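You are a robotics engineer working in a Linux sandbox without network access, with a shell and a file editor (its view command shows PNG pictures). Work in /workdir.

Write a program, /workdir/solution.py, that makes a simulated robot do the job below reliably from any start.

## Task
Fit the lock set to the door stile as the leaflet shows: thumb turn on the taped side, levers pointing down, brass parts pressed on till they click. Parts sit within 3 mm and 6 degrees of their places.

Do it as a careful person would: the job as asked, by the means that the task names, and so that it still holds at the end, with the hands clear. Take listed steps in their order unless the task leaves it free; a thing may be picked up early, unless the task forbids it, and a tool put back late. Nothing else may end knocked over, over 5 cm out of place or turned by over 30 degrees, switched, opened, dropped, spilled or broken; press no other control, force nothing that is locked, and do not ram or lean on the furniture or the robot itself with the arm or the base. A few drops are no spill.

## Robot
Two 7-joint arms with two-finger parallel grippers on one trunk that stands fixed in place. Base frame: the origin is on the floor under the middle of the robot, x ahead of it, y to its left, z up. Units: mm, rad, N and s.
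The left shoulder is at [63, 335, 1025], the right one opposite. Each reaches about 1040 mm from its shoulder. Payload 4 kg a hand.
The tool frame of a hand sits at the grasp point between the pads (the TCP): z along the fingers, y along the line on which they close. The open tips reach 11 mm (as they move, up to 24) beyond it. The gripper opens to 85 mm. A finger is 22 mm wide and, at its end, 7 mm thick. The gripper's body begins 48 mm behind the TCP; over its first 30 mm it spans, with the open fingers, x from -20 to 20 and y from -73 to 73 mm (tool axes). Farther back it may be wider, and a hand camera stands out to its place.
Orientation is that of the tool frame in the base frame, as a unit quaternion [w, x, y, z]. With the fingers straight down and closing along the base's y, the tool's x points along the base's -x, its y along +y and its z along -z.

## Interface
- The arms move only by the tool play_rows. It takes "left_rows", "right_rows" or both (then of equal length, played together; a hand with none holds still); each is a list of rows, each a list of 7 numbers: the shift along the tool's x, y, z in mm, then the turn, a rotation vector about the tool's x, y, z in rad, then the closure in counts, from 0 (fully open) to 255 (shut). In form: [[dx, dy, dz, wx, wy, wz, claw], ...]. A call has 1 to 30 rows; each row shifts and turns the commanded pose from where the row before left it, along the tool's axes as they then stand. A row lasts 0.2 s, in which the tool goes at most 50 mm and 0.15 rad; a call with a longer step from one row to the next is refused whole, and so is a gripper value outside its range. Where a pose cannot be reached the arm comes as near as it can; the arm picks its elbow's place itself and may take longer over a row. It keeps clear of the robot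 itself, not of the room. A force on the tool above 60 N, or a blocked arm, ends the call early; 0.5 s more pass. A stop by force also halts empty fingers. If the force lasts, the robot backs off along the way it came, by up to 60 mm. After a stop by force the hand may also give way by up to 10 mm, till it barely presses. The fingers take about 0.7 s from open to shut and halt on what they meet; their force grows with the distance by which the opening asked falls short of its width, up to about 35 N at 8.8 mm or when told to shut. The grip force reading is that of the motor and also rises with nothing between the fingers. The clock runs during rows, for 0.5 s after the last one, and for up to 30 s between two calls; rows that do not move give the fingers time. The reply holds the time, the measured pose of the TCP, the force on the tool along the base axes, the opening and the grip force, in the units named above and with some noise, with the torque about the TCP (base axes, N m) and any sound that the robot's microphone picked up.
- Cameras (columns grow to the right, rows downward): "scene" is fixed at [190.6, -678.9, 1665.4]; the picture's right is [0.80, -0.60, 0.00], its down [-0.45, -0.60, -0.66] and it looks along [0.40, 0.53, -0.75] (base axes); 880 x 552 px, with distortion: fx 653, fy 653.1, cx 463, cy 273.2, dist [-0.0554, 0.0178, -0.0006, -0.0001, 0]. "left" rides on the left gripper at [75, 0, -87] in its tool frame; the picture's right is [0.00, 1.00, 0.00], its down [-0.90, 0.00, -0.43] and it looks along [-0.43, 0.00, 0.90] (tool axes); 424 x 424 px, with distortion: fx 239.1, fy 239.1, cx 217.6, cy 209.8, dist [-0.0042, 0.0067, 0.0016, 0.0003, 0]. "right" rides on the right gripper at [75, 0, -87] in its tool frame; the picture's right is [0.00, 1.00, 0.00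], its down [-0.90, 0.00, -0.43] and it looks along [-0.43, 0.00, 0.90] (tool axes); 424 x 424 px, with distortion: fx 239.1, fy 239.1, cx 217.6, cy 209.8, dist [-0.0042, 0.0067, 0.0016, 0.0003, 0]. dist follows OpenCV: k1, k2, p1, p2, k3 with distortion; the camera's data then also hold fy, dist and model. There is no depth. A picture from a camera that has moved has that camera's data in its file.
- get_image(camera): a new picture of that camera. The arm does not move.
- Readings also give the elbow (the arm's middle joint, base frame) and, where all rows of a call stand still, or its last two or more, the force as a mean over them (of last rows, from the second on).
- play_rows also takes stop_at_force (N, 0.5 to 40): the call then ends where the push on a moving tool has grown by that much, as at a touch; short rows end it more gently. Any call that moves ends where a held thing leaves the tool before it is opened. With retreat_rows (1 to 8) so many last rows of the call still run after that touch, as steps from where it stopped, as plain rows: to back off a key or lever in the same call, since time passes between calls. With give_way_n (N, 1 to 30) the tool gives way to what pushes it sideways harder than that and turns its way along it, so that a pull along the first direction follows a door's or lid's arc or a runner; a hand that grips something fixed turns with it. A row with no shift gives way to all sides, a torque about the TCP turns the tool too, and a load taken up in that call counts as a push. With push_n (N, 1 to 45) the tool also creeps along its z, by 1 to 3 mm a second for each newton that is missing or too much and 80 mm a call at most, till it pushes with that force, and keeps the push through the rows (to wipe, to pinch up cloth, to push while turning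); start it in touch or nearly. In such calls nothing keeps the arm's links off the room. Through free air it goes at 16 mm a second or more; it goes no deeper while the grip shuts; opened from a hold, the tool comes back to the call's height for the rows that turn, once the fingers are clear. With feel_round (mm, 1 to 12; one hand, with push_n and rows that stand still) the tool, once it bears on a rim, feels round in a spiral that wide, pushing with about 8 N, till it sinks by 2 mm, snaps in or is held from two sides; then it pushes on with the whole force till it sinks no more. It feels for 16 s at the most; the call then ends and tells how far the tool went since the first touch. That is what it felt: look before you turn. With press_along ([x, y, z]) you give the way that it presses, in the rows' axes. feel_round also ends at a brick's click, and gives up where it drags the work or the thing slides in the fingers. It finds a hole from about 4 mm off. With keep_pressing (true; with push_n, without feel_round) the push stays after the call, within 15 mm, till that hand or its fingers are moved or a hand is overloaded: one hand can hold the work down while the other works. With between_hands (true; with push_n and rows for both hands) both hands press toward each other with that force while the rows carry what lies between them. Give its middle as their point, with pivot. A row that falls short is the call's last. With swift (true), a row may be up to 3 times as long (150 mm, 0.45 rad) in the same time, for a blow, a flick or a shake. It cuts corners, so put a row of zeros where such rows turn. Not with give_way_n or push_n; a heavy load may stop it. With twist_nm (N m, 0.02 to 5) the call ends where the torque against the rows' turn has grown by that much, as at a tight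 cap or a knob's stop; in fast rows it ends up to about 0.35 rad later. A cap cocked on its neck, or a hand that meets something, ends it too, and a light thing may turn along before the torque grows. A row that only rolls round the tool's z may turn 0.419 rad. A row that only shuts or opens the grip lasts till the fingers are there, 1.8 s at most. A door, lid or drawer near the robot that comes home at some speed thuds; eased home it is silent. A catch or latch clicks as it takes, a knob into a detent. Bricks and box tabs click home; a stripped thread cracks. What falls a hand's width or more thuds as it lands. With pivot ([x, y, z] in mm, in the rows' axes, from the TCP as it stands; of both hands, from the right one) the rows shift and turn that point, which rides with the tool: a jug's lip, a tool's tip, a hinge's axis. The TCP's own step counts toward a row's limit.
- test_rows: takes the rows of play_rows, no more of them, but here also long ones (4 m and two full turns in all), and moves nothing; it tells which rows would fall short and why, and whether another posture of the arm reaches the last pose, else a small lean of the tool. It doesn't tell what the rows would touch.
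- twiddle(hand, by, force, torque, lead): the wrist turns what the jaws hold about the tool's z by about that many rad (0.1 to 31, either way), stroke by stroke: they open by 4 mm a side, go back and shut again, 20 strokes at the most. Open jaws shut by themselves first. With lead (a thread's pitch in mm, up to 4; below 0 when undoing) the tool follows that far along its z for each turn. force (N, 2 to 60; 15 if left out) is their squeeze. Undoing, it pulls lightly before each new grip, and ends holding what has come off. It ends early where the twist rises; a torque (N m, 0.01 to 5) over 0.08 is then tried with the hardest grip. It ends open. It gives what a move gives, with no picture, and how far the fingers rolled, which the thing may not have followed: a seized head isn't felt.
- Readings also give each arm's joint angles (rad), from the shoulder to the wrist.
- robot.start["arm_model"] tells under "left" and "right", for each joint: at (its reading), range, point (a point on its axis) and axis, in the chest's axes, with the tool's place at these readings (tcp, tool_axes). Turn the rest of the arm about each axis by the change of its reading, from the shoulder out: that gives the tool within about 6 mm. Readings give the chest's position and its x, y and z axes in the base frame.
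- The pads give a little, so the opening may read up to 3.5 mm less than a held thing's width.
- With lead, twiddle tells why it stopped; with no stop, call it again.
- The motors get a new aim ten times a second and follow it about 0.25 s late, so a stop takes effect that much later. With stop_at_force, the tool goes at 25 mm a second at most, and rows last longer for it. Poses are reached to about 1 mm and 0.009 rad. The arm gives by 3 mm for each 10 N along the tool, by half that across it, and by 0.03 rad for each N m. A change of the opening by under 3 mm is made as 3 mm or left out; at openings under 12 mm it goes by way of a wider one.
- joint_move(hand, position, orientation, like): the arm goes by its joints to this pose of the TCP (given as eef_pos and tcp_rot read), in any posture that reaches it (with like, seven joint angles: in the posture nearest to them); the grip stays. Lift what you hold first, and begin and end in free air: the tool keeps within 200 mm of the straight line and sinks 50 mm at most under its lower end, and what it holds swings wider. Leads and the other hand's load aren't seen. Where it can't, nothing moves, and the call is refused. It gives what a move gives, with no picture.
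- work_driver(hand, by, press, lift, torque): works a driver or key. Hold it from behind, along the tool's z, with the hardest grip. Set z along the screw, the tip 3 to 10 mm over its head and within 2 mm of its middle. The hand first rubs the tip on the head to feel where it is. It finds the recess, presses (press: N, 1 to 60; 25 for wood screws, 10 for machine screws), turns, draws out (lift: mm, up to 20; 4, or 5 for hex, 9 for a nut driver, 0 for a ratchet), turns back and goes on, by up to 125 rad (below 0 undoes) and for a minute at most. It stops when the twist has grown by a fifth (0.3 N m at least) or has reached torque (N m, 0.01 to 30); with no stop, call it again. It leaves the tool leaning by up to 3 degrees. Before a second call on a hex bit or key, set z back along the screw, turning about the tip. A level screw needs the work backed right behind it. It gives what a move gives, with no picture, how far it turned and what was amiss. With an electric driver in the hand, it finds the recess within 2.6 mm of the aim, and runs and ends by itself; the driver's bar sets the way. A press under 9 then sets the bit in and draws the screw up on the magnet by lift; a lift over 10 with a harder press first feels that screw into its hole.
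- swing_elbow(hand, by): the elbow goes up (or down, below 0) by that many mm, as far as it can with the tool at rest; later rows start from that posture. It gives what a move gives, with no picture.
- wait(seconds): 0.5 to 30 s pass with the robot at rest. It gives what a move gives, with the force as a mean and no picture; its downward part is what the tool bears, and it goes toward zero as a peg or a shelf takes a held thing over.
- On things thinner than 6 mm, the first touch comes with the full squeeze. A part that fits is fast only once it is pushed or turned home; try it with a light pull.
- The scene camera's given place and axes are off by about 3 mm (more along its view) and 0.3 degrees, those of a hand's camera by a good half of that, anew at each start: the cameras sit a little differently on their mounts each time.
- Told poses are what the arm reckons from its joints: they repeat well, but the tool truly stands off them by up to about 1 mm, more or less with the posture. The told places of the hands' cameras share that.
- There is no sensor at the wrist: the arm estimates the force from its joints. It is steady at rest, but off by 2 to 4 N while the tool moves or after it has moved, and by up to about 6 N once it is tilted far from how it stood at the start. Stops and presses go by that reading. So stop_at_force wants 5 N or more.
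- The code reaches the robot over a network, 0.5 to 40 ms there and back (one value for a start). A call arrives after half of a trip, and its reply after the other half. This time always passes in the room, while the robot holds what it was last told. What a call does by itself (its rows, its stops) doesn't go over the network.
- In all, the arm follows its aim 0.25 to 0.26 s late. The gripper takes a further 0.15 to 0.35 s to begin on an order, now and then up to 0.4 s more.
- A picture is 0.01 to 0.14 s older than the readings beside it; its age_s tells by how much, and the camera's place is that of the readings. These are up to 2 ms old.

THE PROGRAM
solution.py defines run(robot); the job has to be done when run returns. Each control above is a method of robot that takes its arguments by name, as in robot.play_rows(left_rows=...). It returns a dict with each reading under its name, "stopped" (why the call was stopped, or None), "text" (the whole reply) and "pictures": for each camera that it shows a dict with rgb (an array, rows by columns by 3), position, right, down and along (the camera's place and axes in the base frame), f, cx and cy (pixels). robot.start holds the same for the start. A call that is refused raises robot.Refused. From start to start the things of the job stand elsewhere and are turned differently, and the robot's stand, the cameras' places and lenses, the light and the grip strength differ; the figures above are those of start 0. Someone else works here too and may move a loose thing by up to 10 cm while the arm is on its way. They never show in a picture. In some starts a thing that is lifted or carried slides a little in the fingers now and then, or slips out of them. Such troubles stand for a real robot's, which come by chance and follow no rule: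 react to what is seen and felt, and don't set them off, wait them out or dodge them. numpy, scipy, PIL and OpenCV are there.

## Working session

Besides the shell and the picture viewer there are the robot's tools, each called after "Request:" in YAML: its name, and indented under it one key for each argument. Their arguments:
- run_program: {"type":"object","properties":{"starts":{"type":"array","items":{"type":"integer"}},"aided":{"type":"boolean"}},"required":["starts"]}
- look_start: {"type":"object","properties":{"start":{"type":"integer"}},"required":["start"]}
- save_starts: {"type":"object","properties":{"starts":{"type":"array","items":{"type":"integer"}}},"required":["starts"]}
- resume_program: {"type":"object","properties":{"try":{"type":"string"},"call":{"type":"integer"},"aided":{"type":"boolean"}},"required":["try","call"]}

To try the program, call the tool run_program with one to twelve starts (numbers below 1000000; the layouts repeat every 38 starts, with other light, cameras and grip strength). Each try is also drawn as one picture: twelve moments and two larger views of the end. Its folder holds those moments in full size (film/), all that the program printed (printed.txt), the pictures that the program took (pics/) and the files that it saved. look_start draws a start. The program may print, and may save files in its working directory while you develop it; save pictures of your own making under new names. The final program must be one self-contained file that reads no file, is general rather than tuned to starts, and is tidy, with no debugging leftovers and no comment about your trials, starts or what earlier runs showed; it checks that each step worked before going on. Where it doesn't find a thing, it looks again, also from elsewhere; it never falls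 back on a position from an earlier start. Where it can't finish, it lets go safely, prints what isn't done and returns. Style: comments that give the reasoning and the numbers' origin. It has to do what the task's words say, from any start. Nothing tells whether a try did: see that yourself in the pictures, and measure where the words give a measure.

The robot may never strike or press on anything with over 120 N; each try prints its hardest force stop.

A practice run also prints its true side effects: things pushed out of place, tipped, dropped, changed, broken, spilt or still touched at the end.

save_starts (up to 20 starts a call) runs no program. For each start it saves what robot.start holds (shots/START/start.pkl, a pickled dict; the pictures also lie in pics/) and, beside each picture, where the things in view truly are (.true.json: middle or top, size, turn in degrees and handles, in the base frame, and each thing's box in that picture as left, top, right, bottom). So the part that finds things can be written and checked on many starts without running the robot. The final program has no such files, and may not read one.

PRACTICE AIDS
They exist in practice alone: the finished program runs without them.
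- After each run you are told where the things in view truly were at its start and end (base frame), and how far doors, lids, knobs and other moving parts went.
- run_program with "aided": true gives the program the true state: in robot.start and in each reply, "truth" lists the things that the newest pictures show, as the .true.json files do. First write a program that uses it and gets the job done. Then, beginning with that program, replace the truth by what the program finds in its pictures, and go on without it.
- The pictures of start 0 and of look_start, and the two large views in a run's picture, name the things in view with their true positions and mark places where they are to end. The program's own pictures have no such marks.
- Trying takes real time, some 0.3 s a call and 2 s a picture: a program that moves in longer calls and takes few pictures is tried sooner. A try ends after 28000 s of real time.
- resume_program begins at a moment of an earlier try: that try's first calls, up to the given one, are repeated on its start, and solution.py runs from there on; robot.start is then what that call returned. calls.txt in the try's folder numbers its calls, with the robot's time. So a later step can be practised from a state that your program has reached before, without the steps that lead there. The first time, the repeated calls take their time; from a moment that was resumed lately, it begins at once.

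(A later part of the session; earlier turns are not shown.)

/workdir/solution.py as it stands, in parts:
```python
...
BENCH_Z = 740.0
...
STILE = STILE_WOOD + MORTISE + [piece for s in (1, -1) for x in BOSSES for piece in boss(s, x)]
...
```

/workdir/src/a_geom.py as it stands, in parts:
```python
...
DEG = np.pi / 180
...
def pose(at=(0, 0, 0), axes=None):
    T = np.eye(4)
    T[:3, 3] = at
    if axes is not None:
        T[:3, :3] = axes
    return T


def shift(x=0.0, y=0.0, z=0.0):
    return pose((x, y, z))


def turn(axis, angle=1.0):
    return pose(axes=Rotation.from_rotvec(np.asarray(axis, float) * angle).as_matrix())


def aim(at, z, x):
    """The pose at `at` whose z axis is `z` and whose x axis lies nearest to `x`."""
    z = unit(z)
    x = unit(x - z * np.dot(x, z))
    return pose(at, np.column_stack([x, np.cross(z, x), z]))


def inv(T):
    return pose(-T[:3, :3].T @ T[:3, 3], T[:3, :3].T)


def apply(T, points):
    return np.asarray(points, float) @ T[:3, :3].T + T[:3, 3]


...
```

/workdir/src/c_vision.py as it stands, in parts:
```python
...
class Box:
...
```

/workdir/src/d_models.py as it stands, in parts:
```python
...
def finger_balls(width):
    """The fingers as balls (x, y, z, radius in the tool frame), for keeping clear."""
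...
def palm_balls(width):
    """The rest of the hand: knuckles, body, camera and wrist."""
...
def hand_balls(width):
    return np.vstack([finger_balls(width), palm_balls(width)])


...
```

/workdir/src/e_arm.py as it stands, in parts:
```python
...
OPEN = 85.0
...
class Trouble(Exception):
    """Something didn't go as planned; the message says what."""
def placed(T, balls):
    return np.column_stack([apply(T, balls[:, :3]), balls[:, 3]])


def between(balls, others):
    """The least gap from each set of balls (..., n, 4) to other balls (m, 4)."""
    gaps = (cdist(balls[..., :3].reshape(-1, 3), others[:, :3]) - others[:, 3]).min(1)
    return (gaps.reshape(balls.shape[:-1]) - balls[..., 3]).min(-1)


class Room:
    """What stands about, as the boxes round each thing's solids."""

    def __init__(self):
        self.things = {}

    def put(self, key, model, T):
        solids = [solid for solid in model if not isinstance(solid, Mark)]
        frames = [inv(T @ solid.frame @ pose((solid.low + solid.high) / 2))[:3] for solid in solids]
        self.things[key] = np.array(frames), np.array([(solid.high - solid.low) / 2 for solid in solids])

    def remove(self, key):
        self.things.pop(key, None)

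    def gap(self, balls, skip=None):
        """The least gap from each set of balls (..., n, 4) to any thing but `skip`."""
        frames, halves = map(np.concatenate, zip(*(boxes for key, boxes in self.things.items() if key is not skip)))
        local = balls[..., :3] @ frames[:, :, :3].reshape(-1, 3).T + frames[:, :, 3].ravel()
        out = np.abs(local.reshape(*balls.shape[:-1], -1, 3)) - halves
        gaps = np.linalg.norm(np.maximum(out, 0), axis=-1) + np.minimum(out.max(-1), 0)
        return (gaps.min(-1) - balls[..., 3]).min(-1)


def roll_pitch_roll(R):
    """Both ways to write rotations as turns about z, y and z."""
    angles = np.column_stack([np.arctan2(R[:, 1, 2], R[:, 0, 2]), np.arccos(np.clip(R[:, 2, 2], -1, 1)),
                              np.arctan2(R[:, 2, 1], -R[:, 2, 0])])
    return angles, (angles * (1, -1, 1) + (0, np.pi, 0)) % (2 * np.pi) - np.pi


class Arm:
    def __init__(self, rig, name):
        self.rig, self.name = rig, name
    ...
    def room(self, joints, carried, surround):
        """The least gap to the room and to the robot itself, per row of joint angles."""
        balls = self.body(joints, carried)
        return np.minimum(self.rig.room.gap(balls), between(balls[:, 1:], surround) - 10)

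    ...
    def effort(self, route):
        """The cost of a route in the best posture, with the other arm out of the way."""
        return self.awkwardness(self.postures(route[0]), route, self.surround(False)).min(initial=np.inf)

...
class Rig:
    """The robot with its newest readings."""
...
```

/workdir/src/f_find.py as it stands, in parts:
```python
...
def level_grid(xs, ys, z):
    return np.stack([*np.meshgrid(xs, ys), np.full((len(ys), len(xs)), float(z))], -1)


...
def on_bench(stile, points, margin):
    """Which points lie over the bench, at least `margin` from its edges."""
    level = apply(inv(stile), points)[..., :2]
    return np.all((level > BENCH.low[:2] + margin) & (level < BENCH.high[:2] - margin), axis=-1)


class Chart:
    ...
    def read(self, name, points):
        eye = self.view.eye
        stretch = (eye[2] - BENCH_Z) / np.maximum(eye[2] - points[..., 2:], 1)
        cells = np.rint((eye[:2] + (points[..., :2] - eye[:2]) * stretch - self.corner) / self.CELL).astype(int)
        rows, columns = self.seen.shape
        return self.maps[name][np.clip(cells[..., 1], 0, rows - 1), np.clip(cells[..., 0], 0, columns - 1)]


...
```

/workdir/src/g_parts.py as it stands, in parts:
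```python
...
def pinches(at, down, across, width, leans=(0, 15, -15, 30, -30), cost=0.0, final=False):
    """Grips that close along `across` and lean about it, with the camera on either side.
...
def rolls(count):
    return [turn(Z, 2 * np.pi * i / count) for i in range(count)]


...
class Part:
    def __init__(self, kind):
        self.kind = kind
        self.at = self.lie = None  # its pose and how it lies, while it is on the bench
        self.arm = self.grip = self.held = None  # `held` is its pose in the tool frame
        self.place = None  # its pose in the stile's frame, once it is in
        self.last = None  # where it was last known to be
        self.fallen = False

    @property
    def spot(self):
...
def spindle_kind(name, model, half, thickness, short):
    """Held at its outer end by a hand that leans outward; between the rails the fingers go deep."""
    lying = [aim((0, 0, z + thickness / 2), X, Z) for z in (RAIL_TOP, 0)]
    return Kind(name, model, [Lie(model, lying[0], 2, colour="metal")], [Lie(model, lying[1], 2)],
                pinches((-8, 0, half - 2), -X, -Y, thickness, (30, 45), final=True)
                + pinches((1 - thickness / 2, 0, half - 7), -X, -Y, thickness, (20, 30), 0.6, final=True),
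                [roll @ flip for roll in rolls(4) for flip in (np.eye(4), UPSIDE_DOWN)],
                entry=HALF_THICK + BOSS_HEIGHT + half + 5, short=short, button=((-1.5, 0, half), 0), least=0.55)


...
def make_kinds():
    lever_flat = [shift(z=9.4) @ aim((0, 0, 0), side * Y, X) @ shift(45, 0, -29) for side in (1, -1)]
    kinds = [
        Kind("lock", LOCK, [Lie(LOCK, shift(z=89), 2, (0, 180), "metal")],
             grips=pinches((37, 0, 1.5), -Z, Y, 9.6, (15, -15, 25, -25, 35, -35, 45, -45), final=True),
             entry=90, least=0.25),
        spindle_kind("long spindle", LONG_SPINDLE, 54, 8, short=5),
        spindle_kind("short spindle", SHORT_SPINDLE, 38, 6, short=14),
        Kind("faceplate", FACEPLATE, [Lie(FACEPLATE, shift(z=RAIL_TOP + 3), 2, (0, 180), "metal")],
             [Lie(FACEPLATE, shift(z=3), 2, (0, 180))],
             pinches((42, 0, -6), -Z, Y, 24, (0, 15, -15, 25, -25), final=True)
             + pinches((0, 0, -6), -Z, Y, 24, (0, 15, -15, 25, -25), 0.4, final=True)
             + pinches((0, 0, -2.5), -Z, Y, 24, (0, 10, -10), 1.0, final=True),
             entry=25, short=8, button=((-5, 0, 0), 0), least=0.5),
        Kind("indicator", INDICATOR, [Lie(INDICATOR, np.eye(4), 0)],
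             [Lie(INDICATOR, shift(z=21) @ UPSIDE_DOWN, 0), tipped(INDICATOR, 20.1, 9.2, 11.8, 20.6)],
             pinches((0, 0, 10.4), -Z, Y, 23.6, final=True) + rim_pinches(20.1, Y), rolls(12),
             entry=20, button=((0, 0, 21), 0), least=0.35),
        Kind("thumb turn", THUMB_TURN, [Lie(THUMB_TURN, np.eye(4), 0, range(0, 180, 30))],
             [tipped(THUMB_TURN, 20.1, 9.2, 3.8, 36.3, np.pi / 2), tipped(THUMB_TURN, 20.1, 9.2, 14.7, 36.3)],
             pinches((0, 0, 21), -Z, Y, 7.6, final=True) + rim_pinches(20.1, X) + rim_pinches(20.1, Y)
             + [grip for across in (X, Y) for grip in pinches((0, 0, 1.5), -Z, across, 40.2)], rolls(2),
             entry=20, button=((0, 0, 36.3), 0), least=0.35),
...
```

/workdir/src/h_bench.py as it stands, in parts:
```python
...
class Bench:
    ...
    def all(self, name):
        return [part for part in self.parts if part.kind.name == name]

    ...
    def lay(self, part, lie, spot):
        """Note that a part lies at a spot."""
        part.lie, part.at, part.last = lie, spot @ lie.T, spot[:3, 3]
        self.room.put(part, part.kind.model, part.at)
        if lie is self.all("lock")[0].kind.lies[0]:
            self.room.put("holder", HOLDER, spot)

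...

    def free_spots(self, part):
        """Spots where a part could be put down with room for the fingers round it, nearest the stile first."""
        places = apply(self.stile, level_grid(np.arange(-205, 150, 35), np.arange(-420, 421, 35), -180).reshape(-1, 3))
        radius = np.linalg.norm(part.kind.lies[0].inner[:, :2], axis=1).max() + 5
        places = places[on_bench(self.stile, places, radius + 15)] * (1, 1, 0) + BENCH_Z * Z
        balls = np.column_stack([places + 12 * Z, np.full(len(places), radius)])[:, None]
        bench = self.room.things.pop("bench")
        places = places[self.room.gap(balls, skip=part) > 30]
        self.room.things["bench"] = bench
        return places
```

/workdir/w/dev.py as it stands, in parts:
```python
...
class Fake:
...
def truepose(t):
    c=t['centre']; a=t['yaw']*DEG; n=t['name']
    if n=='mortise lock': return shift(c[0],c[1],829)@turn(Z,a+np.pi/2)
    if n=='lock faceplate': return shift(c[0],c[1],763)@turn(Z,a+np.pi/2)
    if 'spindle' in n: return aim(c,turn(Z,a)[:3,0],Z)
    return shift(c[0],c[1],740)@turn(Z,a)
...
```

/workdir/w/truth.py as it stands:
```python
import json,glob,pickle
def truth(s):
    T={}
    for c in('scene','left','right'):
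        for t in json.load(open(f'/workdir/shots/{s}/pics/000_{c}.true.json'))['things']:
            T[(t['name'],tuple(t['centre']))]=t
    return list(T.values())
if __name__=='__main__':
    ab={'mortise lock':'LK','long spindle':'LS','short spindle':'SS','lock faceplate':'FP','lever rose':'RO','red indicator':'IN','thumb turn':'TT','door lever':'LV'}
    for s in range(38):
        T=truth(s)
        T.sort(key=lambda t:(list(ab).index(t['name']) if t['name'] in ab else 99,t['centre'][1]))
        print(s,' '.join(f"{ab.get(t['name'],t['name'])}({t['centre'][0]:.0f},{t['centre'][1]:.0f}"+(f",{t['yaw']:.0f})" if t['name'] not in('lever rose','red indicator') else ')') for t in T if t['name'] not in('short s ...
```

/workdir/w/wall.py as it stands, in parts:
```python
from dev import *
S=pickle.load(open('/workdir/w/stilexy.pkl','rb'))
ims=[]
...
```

View /workdir/w/m.png

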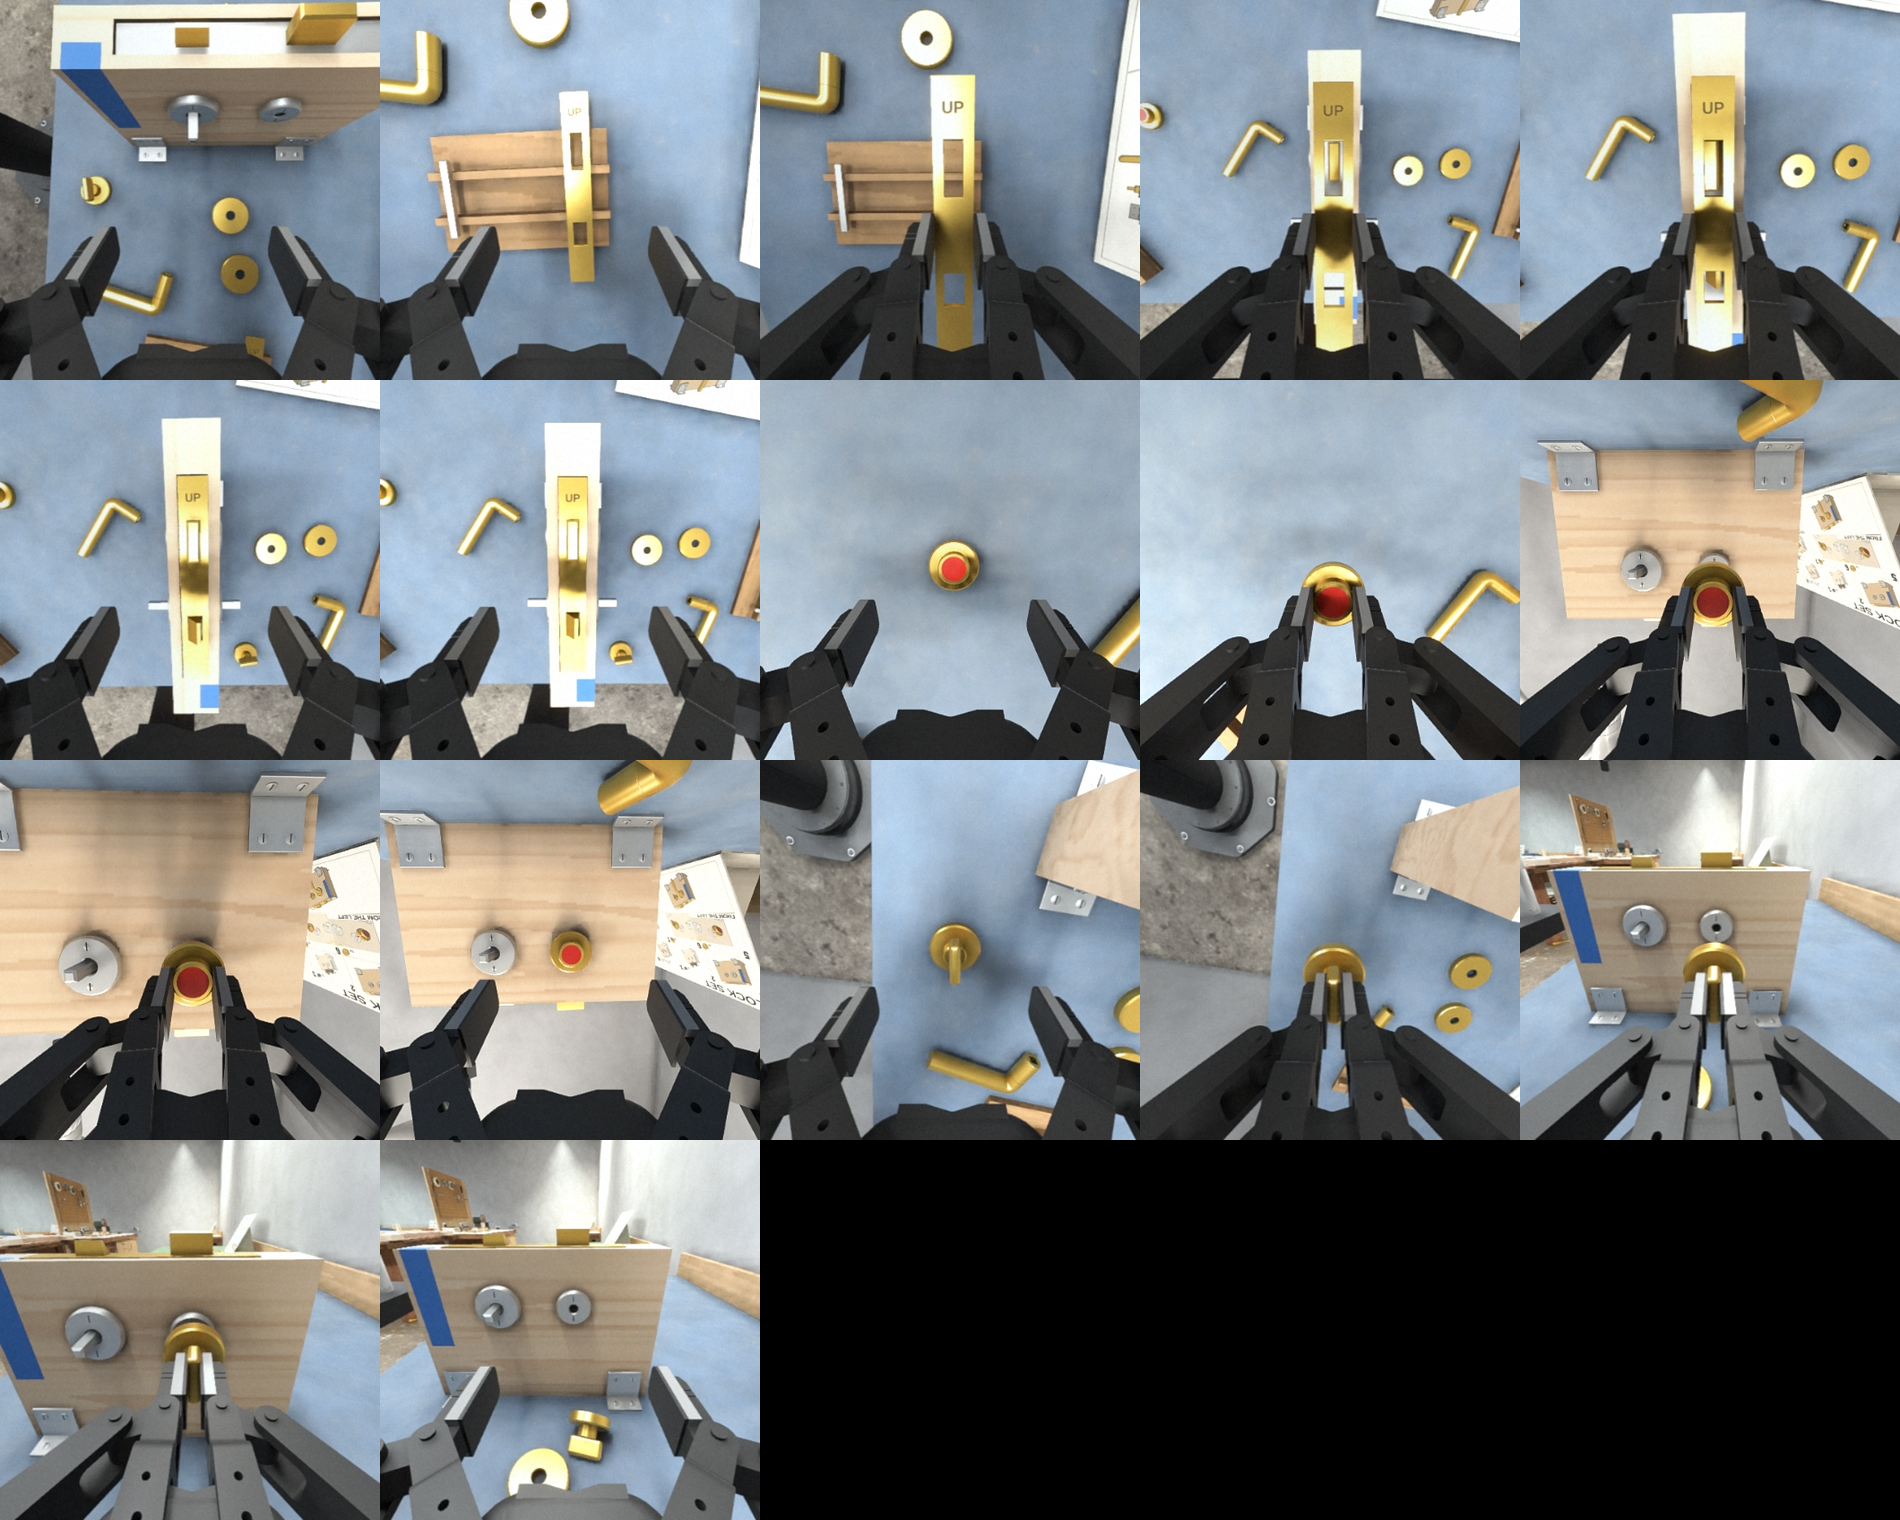

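```bash
cd /workdir && python3 - <<'EOF'
import re
p='src/e_arm.py'; s=open(p).read()
old=s[s.index('class Room:'):s.index('def roll_pitch_roll')]
new='''class Room:
    """What stands about, as each thing's boxes and rods."""

    def __init__(self):
        self.things = {}

    def put(self, key, model, T):
        solids = [solid for solid in model if not isinstance(solid, Mark)]
        frames = [inv(T @ solid.frame @ pose((solid.low + solid.high) / 2))[:3] for solid in solids]
        self.things[key] = (np.array(frames), np.array([(solid.high - solid.low) / 2 for solid in solids]),
                            np.array([isinstance(solid, Rod) for solid in solids]))

    def remove(self, key):
        self.things.pop(key, None)

    def gap(self, balls, skip=()):
        """The least gap from each set of balls (..., n, 4) to any thing but those in `skip`."""
        frames, halves, rods = map(np.concatenate, zip(*(self.things[key] for key in self.things if key not in skip)))
        local = balls[..., :3] @ frames[:, :, :3].reshape(-1, 3).T + frames[:, :, 3].ravel()
        local = np.abs(local.reshape(*balls.shape[:-1], -1, 3))
        local[..., rods, 0], local[..., rods, 1] = np.hypot(local[..., rods, 0], local[..., rods, 1]), 0
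        out = local - halves
        gaps = np.linalg.norm(np.maximum(out, 0), axis=-1) + np.minimum(out.max(-1), 0)
        return (gaps.min(-1) - balls[..., 3]).min(-1)

    def admits(self, route, widths, part):
        """Whether the hand stands free at all these poses and openings; only the fingers may be at the part."""
        return all(self.gap(placed(T, finger_balls(width)), skip=[part]) > 0 and self.gap(placed(T, palm_balls(width))) > 6
                   for T in route for width in widths)


'''
s=s.replace(old,new); open(p,'w').write(s)

p='src/h_bench.py'; s=open(p).read()
old=s[s.index('    def free_spots'):]
new='''    def free_spots(self, part):
        """Places where a part could be put down with room round it, the easiest for both arms first."""
        places = apply(self.stile, level_grid(np.arange(-205, 150, 35), np.arange(-420, 421, 35), -180).reshape(-1, 3))
        radius = np.linalg.norm(part.lie.inner[:, :2], axis=1).max() + 5
        places = places[on_bench(self.stile, places, radius + 15)] * (1, 1, 0) + BENCH_Z * Z
        balls = np.column_stack([places + 12 * Z, np.full(len(places), radius)])[:, None]
        places = places[self.room.gap(balls, skip=[part, "bench"]) > 25]
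        return places[np.argsort(cdist(places, [arm.shoulder for arm in self.rig.arms]).max(1))]
'''
s=s.replace(old,new); open(p,'w').write(s)

p='src/g_parts.py'; s=open(p).read()
s=s.replace("button=((-1.5, 0, half), 0)","button=((0, 0, half), 0)")
s=s.replace('''        self.last = None  # where it was last known to be
        self.fallen = False
''','''        self.last = None  # where it was last known to be
        self.fallen = self.done = False
        self.failures = []  # the arms and grips with which taking it up went wrong
''')
open(p,'w').write(s)
EOF
cat > src/i_plan.py <<'EOF'
# ---------------------------------------------------------------------------
# Choosing arms and grips.  Costs are about 0 for an easy pose and 1 for a strained one.
# ---------------------------------------------------------------------------

HOVER, NEAR = 120.0, 45.0  # how far back along the fingers the hand stops to look at a part
STAND_OFF = 55.0  # how far before its entry a part is first held, with the boss still in view
LEEWAY = 20.0  # how much wider than a part the fingers open
HAND_OVER, RELAY = 5.0, 15.0  # what it costs to pass a part on in the air, or by way of the bench


def cheapest(options):
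    """The least of tuples that begin with a cost, or None if none is finite."""
    return min((option for option in options if np.isfinite(option[0])), key=lambda option: option[0], default=None)


def approach(T, *distances):
    return [T @ shift(z=-distance) for distance in distances]


def camera_below(T):
    """A camera above the hand sees the stile's top and stays clear of the bench."""
    return 0.3 * (1 - T[2, 0])


class Planner:
    """The ways to bring one part to one place."""

    def __init__(self, bench, part, place):
        self.bench, self.room, self.arms = bench, bench.room, bench.rig.arms
        self.part, self.kind, self.place = part, part.kind, place
        self.finals, self.meetings = {}, {}
        for arm, grip in itertools.product(self.arms, self.kind.grips):
            way = grip.final and self.way_in(arm, grip)
            if way:
                self.finals[arm, grip] = way[0] + grip.cost

    def way_in(self, arm, grip):
        """Cost and pose (stile's frame) of the best among the part's like poses at its place."""
        options = []
        for goal in (self.place @ like for like in self.kind.turns):
            heights = self.kind.entry + STAND_OFF, self.kind.entry, self.kind.short
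            route = [self.bench.stile @ goal @ shift(z=z) @ grip.T for z in heights]
            if self.room.admits(route[::-1], (grip.width, grip.width + LEEWAY), self.part):
                options.append((arm.effort(route) + camera_below(route[0]), goal))
        return cheapest(options)

    def meeting(self, giver, hold):
        """Cost, the giver's pose, the part's like turn and the taker's grip for a hand-over."""
        if (giver, hold) not in self.meetings:
            # Over the bench and beside the stile, so that a part that slips falls on nothing.
            x, y = self.bench.stile[:2, 3]
            middle = (max(x - 120, 430), y - np.copysign(max(abs(y), 110), y), 1060)
            options = []
            for (taker, grip), like in itertools.product(sorted(self.finals, key=self.finals.get), self.kind.turns):
                if taker is giver or len(options) >= 60:
                    continue
                T = inv(hold.T) @ like @ grip.T
                if min(between(placed(pose_, hand_balls(grip.width + LEEWAY)), hand_balls(width))
                       for pose_ in approach(T, 0, 25, 50) for width in (hold.width, hold.width + LEEWAY)) < 2:
                    continue
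                # Each hand comes from its own side, and together they point down or ahead.
                common = Z + T[:3, 2] + 1e-3 * X
                both = aim((0, 0, 0), common, Z - T[:3, 2])
                for pitch, yaw in itertools.product((0, 30, 60, -30), (0, 25, -25)):
                    tool = (pose(middle) @ turn(Z, yaw * DEG) @ turn(Y, -pitch * DEG)
                            @ aim((0, 0, 0), -Z, -giver.side * Y) @ inv(both))
                    cost = giver.effort(approach(tool, 0, 70))
                    if np.isfinite(cost):
                        cost += taker.effort(approach(tool @ T, 80, 0)) + 0.003 * (abs(pitch) + abs(yaw))
                    if np.isfinite(cost):
                        options.append((cost + self.finals[taker, grip], tool, like, grip))
            self.meetings[giver, hold] = cheapest(options)
        return self.meetings[giver, hold]

    def can_take(self, T, grip):
        return T[2, 2] < -0.6 and self.room.admits(approach(T, 0, 20, NEAR, HOVER), (grip.width, grip.width + LEEWAY), self.part)

    def pick(self, at):
        """Cost, arm, grip and tool pose with which to take the part up where it lies `at`."""
        picks = []
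        for grip, like in itertools.product(self.kind.grips, self.kind.turns):
            T = at @ like @ grip.T
            if self.can_take(T, grip):
                picks += [(arm.effort(approach(T, HOVER, NEAR, 0)) + grip.cost + self.part.failures.count((arm, grip)),
                           arm, grip, T) for arm in self.arms]
        picks = sorted((pick for pick in picks if np.isfinite(pick[0])), key=lambda pick: pick[0])
        options = [(cost + self.finals.get((arm, grip), RELAY), arm, grip, T) for cost, arm, grip, T in picks]
        for cost, arm, grip, T in picks:
            if cost + HAND_OVER < cheapest(options)[0] - 1 and self.meeting(arm, grip):
                options.append((cost + HAND_OVER + self.meeting(arm, grip)[0], arm, grip, T))
        return cheapest(options)

    def resting_place(self, arm, grip):
        """A spot where the arm can put the part down, and from which it can be brought to its place."""
        lie, tries = self.part.lie, 0
        for place in self.bench.free_spots(self.part):
            options = []
            for spot, like in itertools.product((pose(place) @ roll for roll in rolls(12)), self.kind.turns[:1]):
                T = spot @ self.part.lain @ grip.T
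                if self.can_take(T, grip):
                    options.append((arm.effort(approach(T, HOVER, NEAR, 0)), spot))
            for cost, spot in sorted(options, key=lambda option: option[0])[:3]:
                if np.isfinite(cost) and tries < 12:
                    tries += 1
                    after = self.pick(spot @ lie.T)
                    if after and after[0] < RELAY:
                        return spot
        raise Trouble("there is no place to pass it on")


def touch_pose(bench, part, frame, arms):
    """The arm and the tool's pose (stile's frame) for the finger tips on the button of a part at `frame`."""
    point, width = part.kind.button
    options = []
    for grip, roll in itertools.product(pinches((0, 0, 0), -Z, Y, width), rolls(4)[:2]):
        T = frame @ pose(point) @ roll @ grip.T
        route = [bench.stile @ frame @ shift(z=z) @ inv(frame) @ T for z in (80, 0)]
        if bench.room.admits(route[1:], [width], part) and bench.room.admits(route[:1], [OPEN], part):
            # Tips that lie flat on the part are the surest, so leaning counts threefold.
            options += [(arm.effort(route) + 3 * grip.cost + camera_below(route[0])
                         + 0.2 * gap(arm.at, route[0])[1] + 0.5 * (gap(arm.at, route[0])[0] > 200), arm, T) for arm in arms]
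    if not cheapest(options):
        raise Trouble(f"no hand can press on the {part.kind.name}")
    return cheapest(options)[1:]
EOF
cat > w/p1.py <<'EOF'
# offline planning test on true layouts
from dev import *
import time
STXY=pickle.load(open('/workdir/w/stilexy.pkl','rb'))
def layout(st):
    b=Bench(Rig(Fake(st))); tr=truth(st); xy=STXY[st]
    b.stile=shift(xy[0],xy[1],920); b.room.put("fixed",STILE+BRACKETS+WALLS,b.stile)
    b.room.put("bench",[Box((-2000,2000),(-2000,2000),(0,BENCH_Z))],np.eye(4))
    names={'mortise lock':'lock','lock faceplate':'faceplate','lever rose':'rose','red indicator':'indicator','door lever':'lever'}
    for t in tr:
        n=names.get(t['name'],t['name']); ps=[p for p in b.all(n) if p.at is None]
        if not ps: continue
        p=ps[0]; c=t['centre']; a=t['yaw']*DEG; spot=shift(c[0],c[1],740)@turn(Z,a+(np.pi/2 if n in('lock','faceplate') else 0))
        b.lay(p,p.kind.lies[0],spot)
    ls,fp=b.all('long spindle')[0],b.all('faceplate')[0]
    if ls.at is not None:
        b.lay(b.all('rest')[0],b.all('rest')[0].kind.lies[0],ls.spot@turn(Z,np.pi/2))
    return b
EOF
python3 - <<'EOF'
import pickle,sys
sys.path.insert(0,'/workdir/w')
print(pickle.load(open('/workdir/w/stilexy.pkl','rb')))
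from truth import truth
for t in truth(0): print({k:v for k,v in t.items() if k!='box'})
EOF
```

```text
{0: array([ 670., -100.]), 1: array([670.,  50.]), 2: array([620., -50.]), 3: array([ 520., -300.]), 4: array([620., -50.]), 5: array([620.,   0.]), 6: array([ 670., -100.]), 7: array([620.,   0.]), 8: array([670.,  50.]), 9: array([ 520., -100.]), 10: array([570.,   0.]), 11: array([570.,  50.]), 12: array([620.,   0.]), 13: array([ 670., -100.]), 14: array([570., -50.]), 15: array([570., 100.]), 16: array([570.,  50.]), 17: array([ 520., -100.]), 18: array([ 570., -100.]), 19: array([520.,  50.]), 20: array([570., -50.]), 21: array([570., -50.]), 22: array([670., -50.]), 23: array([ 570., -100.]), 24: array([620., -50.]), 25: array([520., -50.]), 26: array([620., -50.]), 27: array([570.,   0.]), 28: array([ 620., -100.]), 29: array([570.,  50.]), 30: array([570., -50.]), 31: array([570., 100.]), 32: array([620.,  50.]), 33: array([ 620., -100.]), 34: array([570.,   0.]), 35: array([ 620., -100.]), 36: array([620., 100.]), 37: array([ 620., -100.])}
{'name': 'mortise lock', 'centre': [538.0, 296.0, 799.0], 'size': [24.0, 180.0, 102.0], 'yaw': -54.0, 'tilt': 0, 'foot_top_z': [748.0, 850.0]}
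{'name': 'long spindle', 'centre': [635.0, -457.0, 764.0], 'size': [108.0, 8.0, 8.0], 'yaw': -99.0, 'tilt': 0, 'foot_top_z': [760.0, 768.0]}
{'name': 'short spindle', 'centre': [576.0, -448.0, 763.0], 'size': [76.0, 6.0, 6.0], 'yaw': -99.0, 'tilt': 0, 'foot_top_z': [760.0, 766.0]}
{'name': 'lock faceplate', 'centre': [694.0, -467.0, 761.0], 'size': [24.0, 180.0, 3.0], 'yaw': -9.0, 'tilt': 0, 'foot_top_z': [760.0, 763.0]}
{'name': 'lever rose', 'centre': [681.0, -224.0, 745.0], 'size': [50.0, 50.0, 10.0], 'yaw': -168.0, 'tilt': 0, 'foot_top_z': [740.0, 750.0]}
{'name': 'lever rose', 'centre': [693.0, -304.0, 745.0], 'size': [50.0, 50.0, 10.0], 'yaw': -77.0, 'tilt': 0, 'foot_top_z': [740.0, 750.0]}
{'name': 'red indicator', 'centre': [774.0, 208.0, 750.0], 'size': [40.0, 40.0, 21.0], 'yaw': -22.0, 'tilt': 0, 'foot_top_z': [740.0, 761.0]}
{'name': 'thumb turn', 'centre': [490.0, -188.0, 758.0], 'size': [40.0, 40.0, 37.0], 'yaw': 99.0, 'tilt': 0, 'foot_top_z': [740.0, 777.0]}
{'name': 'door lever', 'centre': [712.0, 39.0, 749.0], 'size': [110.0, 19.0, 58.0], 'yaw': 145.0, 'tilt': 90, 'foot_top_z': [740.0, 759.0]}
{'name': 'door lever', 'centre': [542.0, -317.0, 749.0], 'size': [110.0, 19.0, 58.0], 'yaw': 162.0, 'tilt': 90, 'foot_top_z': [740.0, 759.0]}
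```

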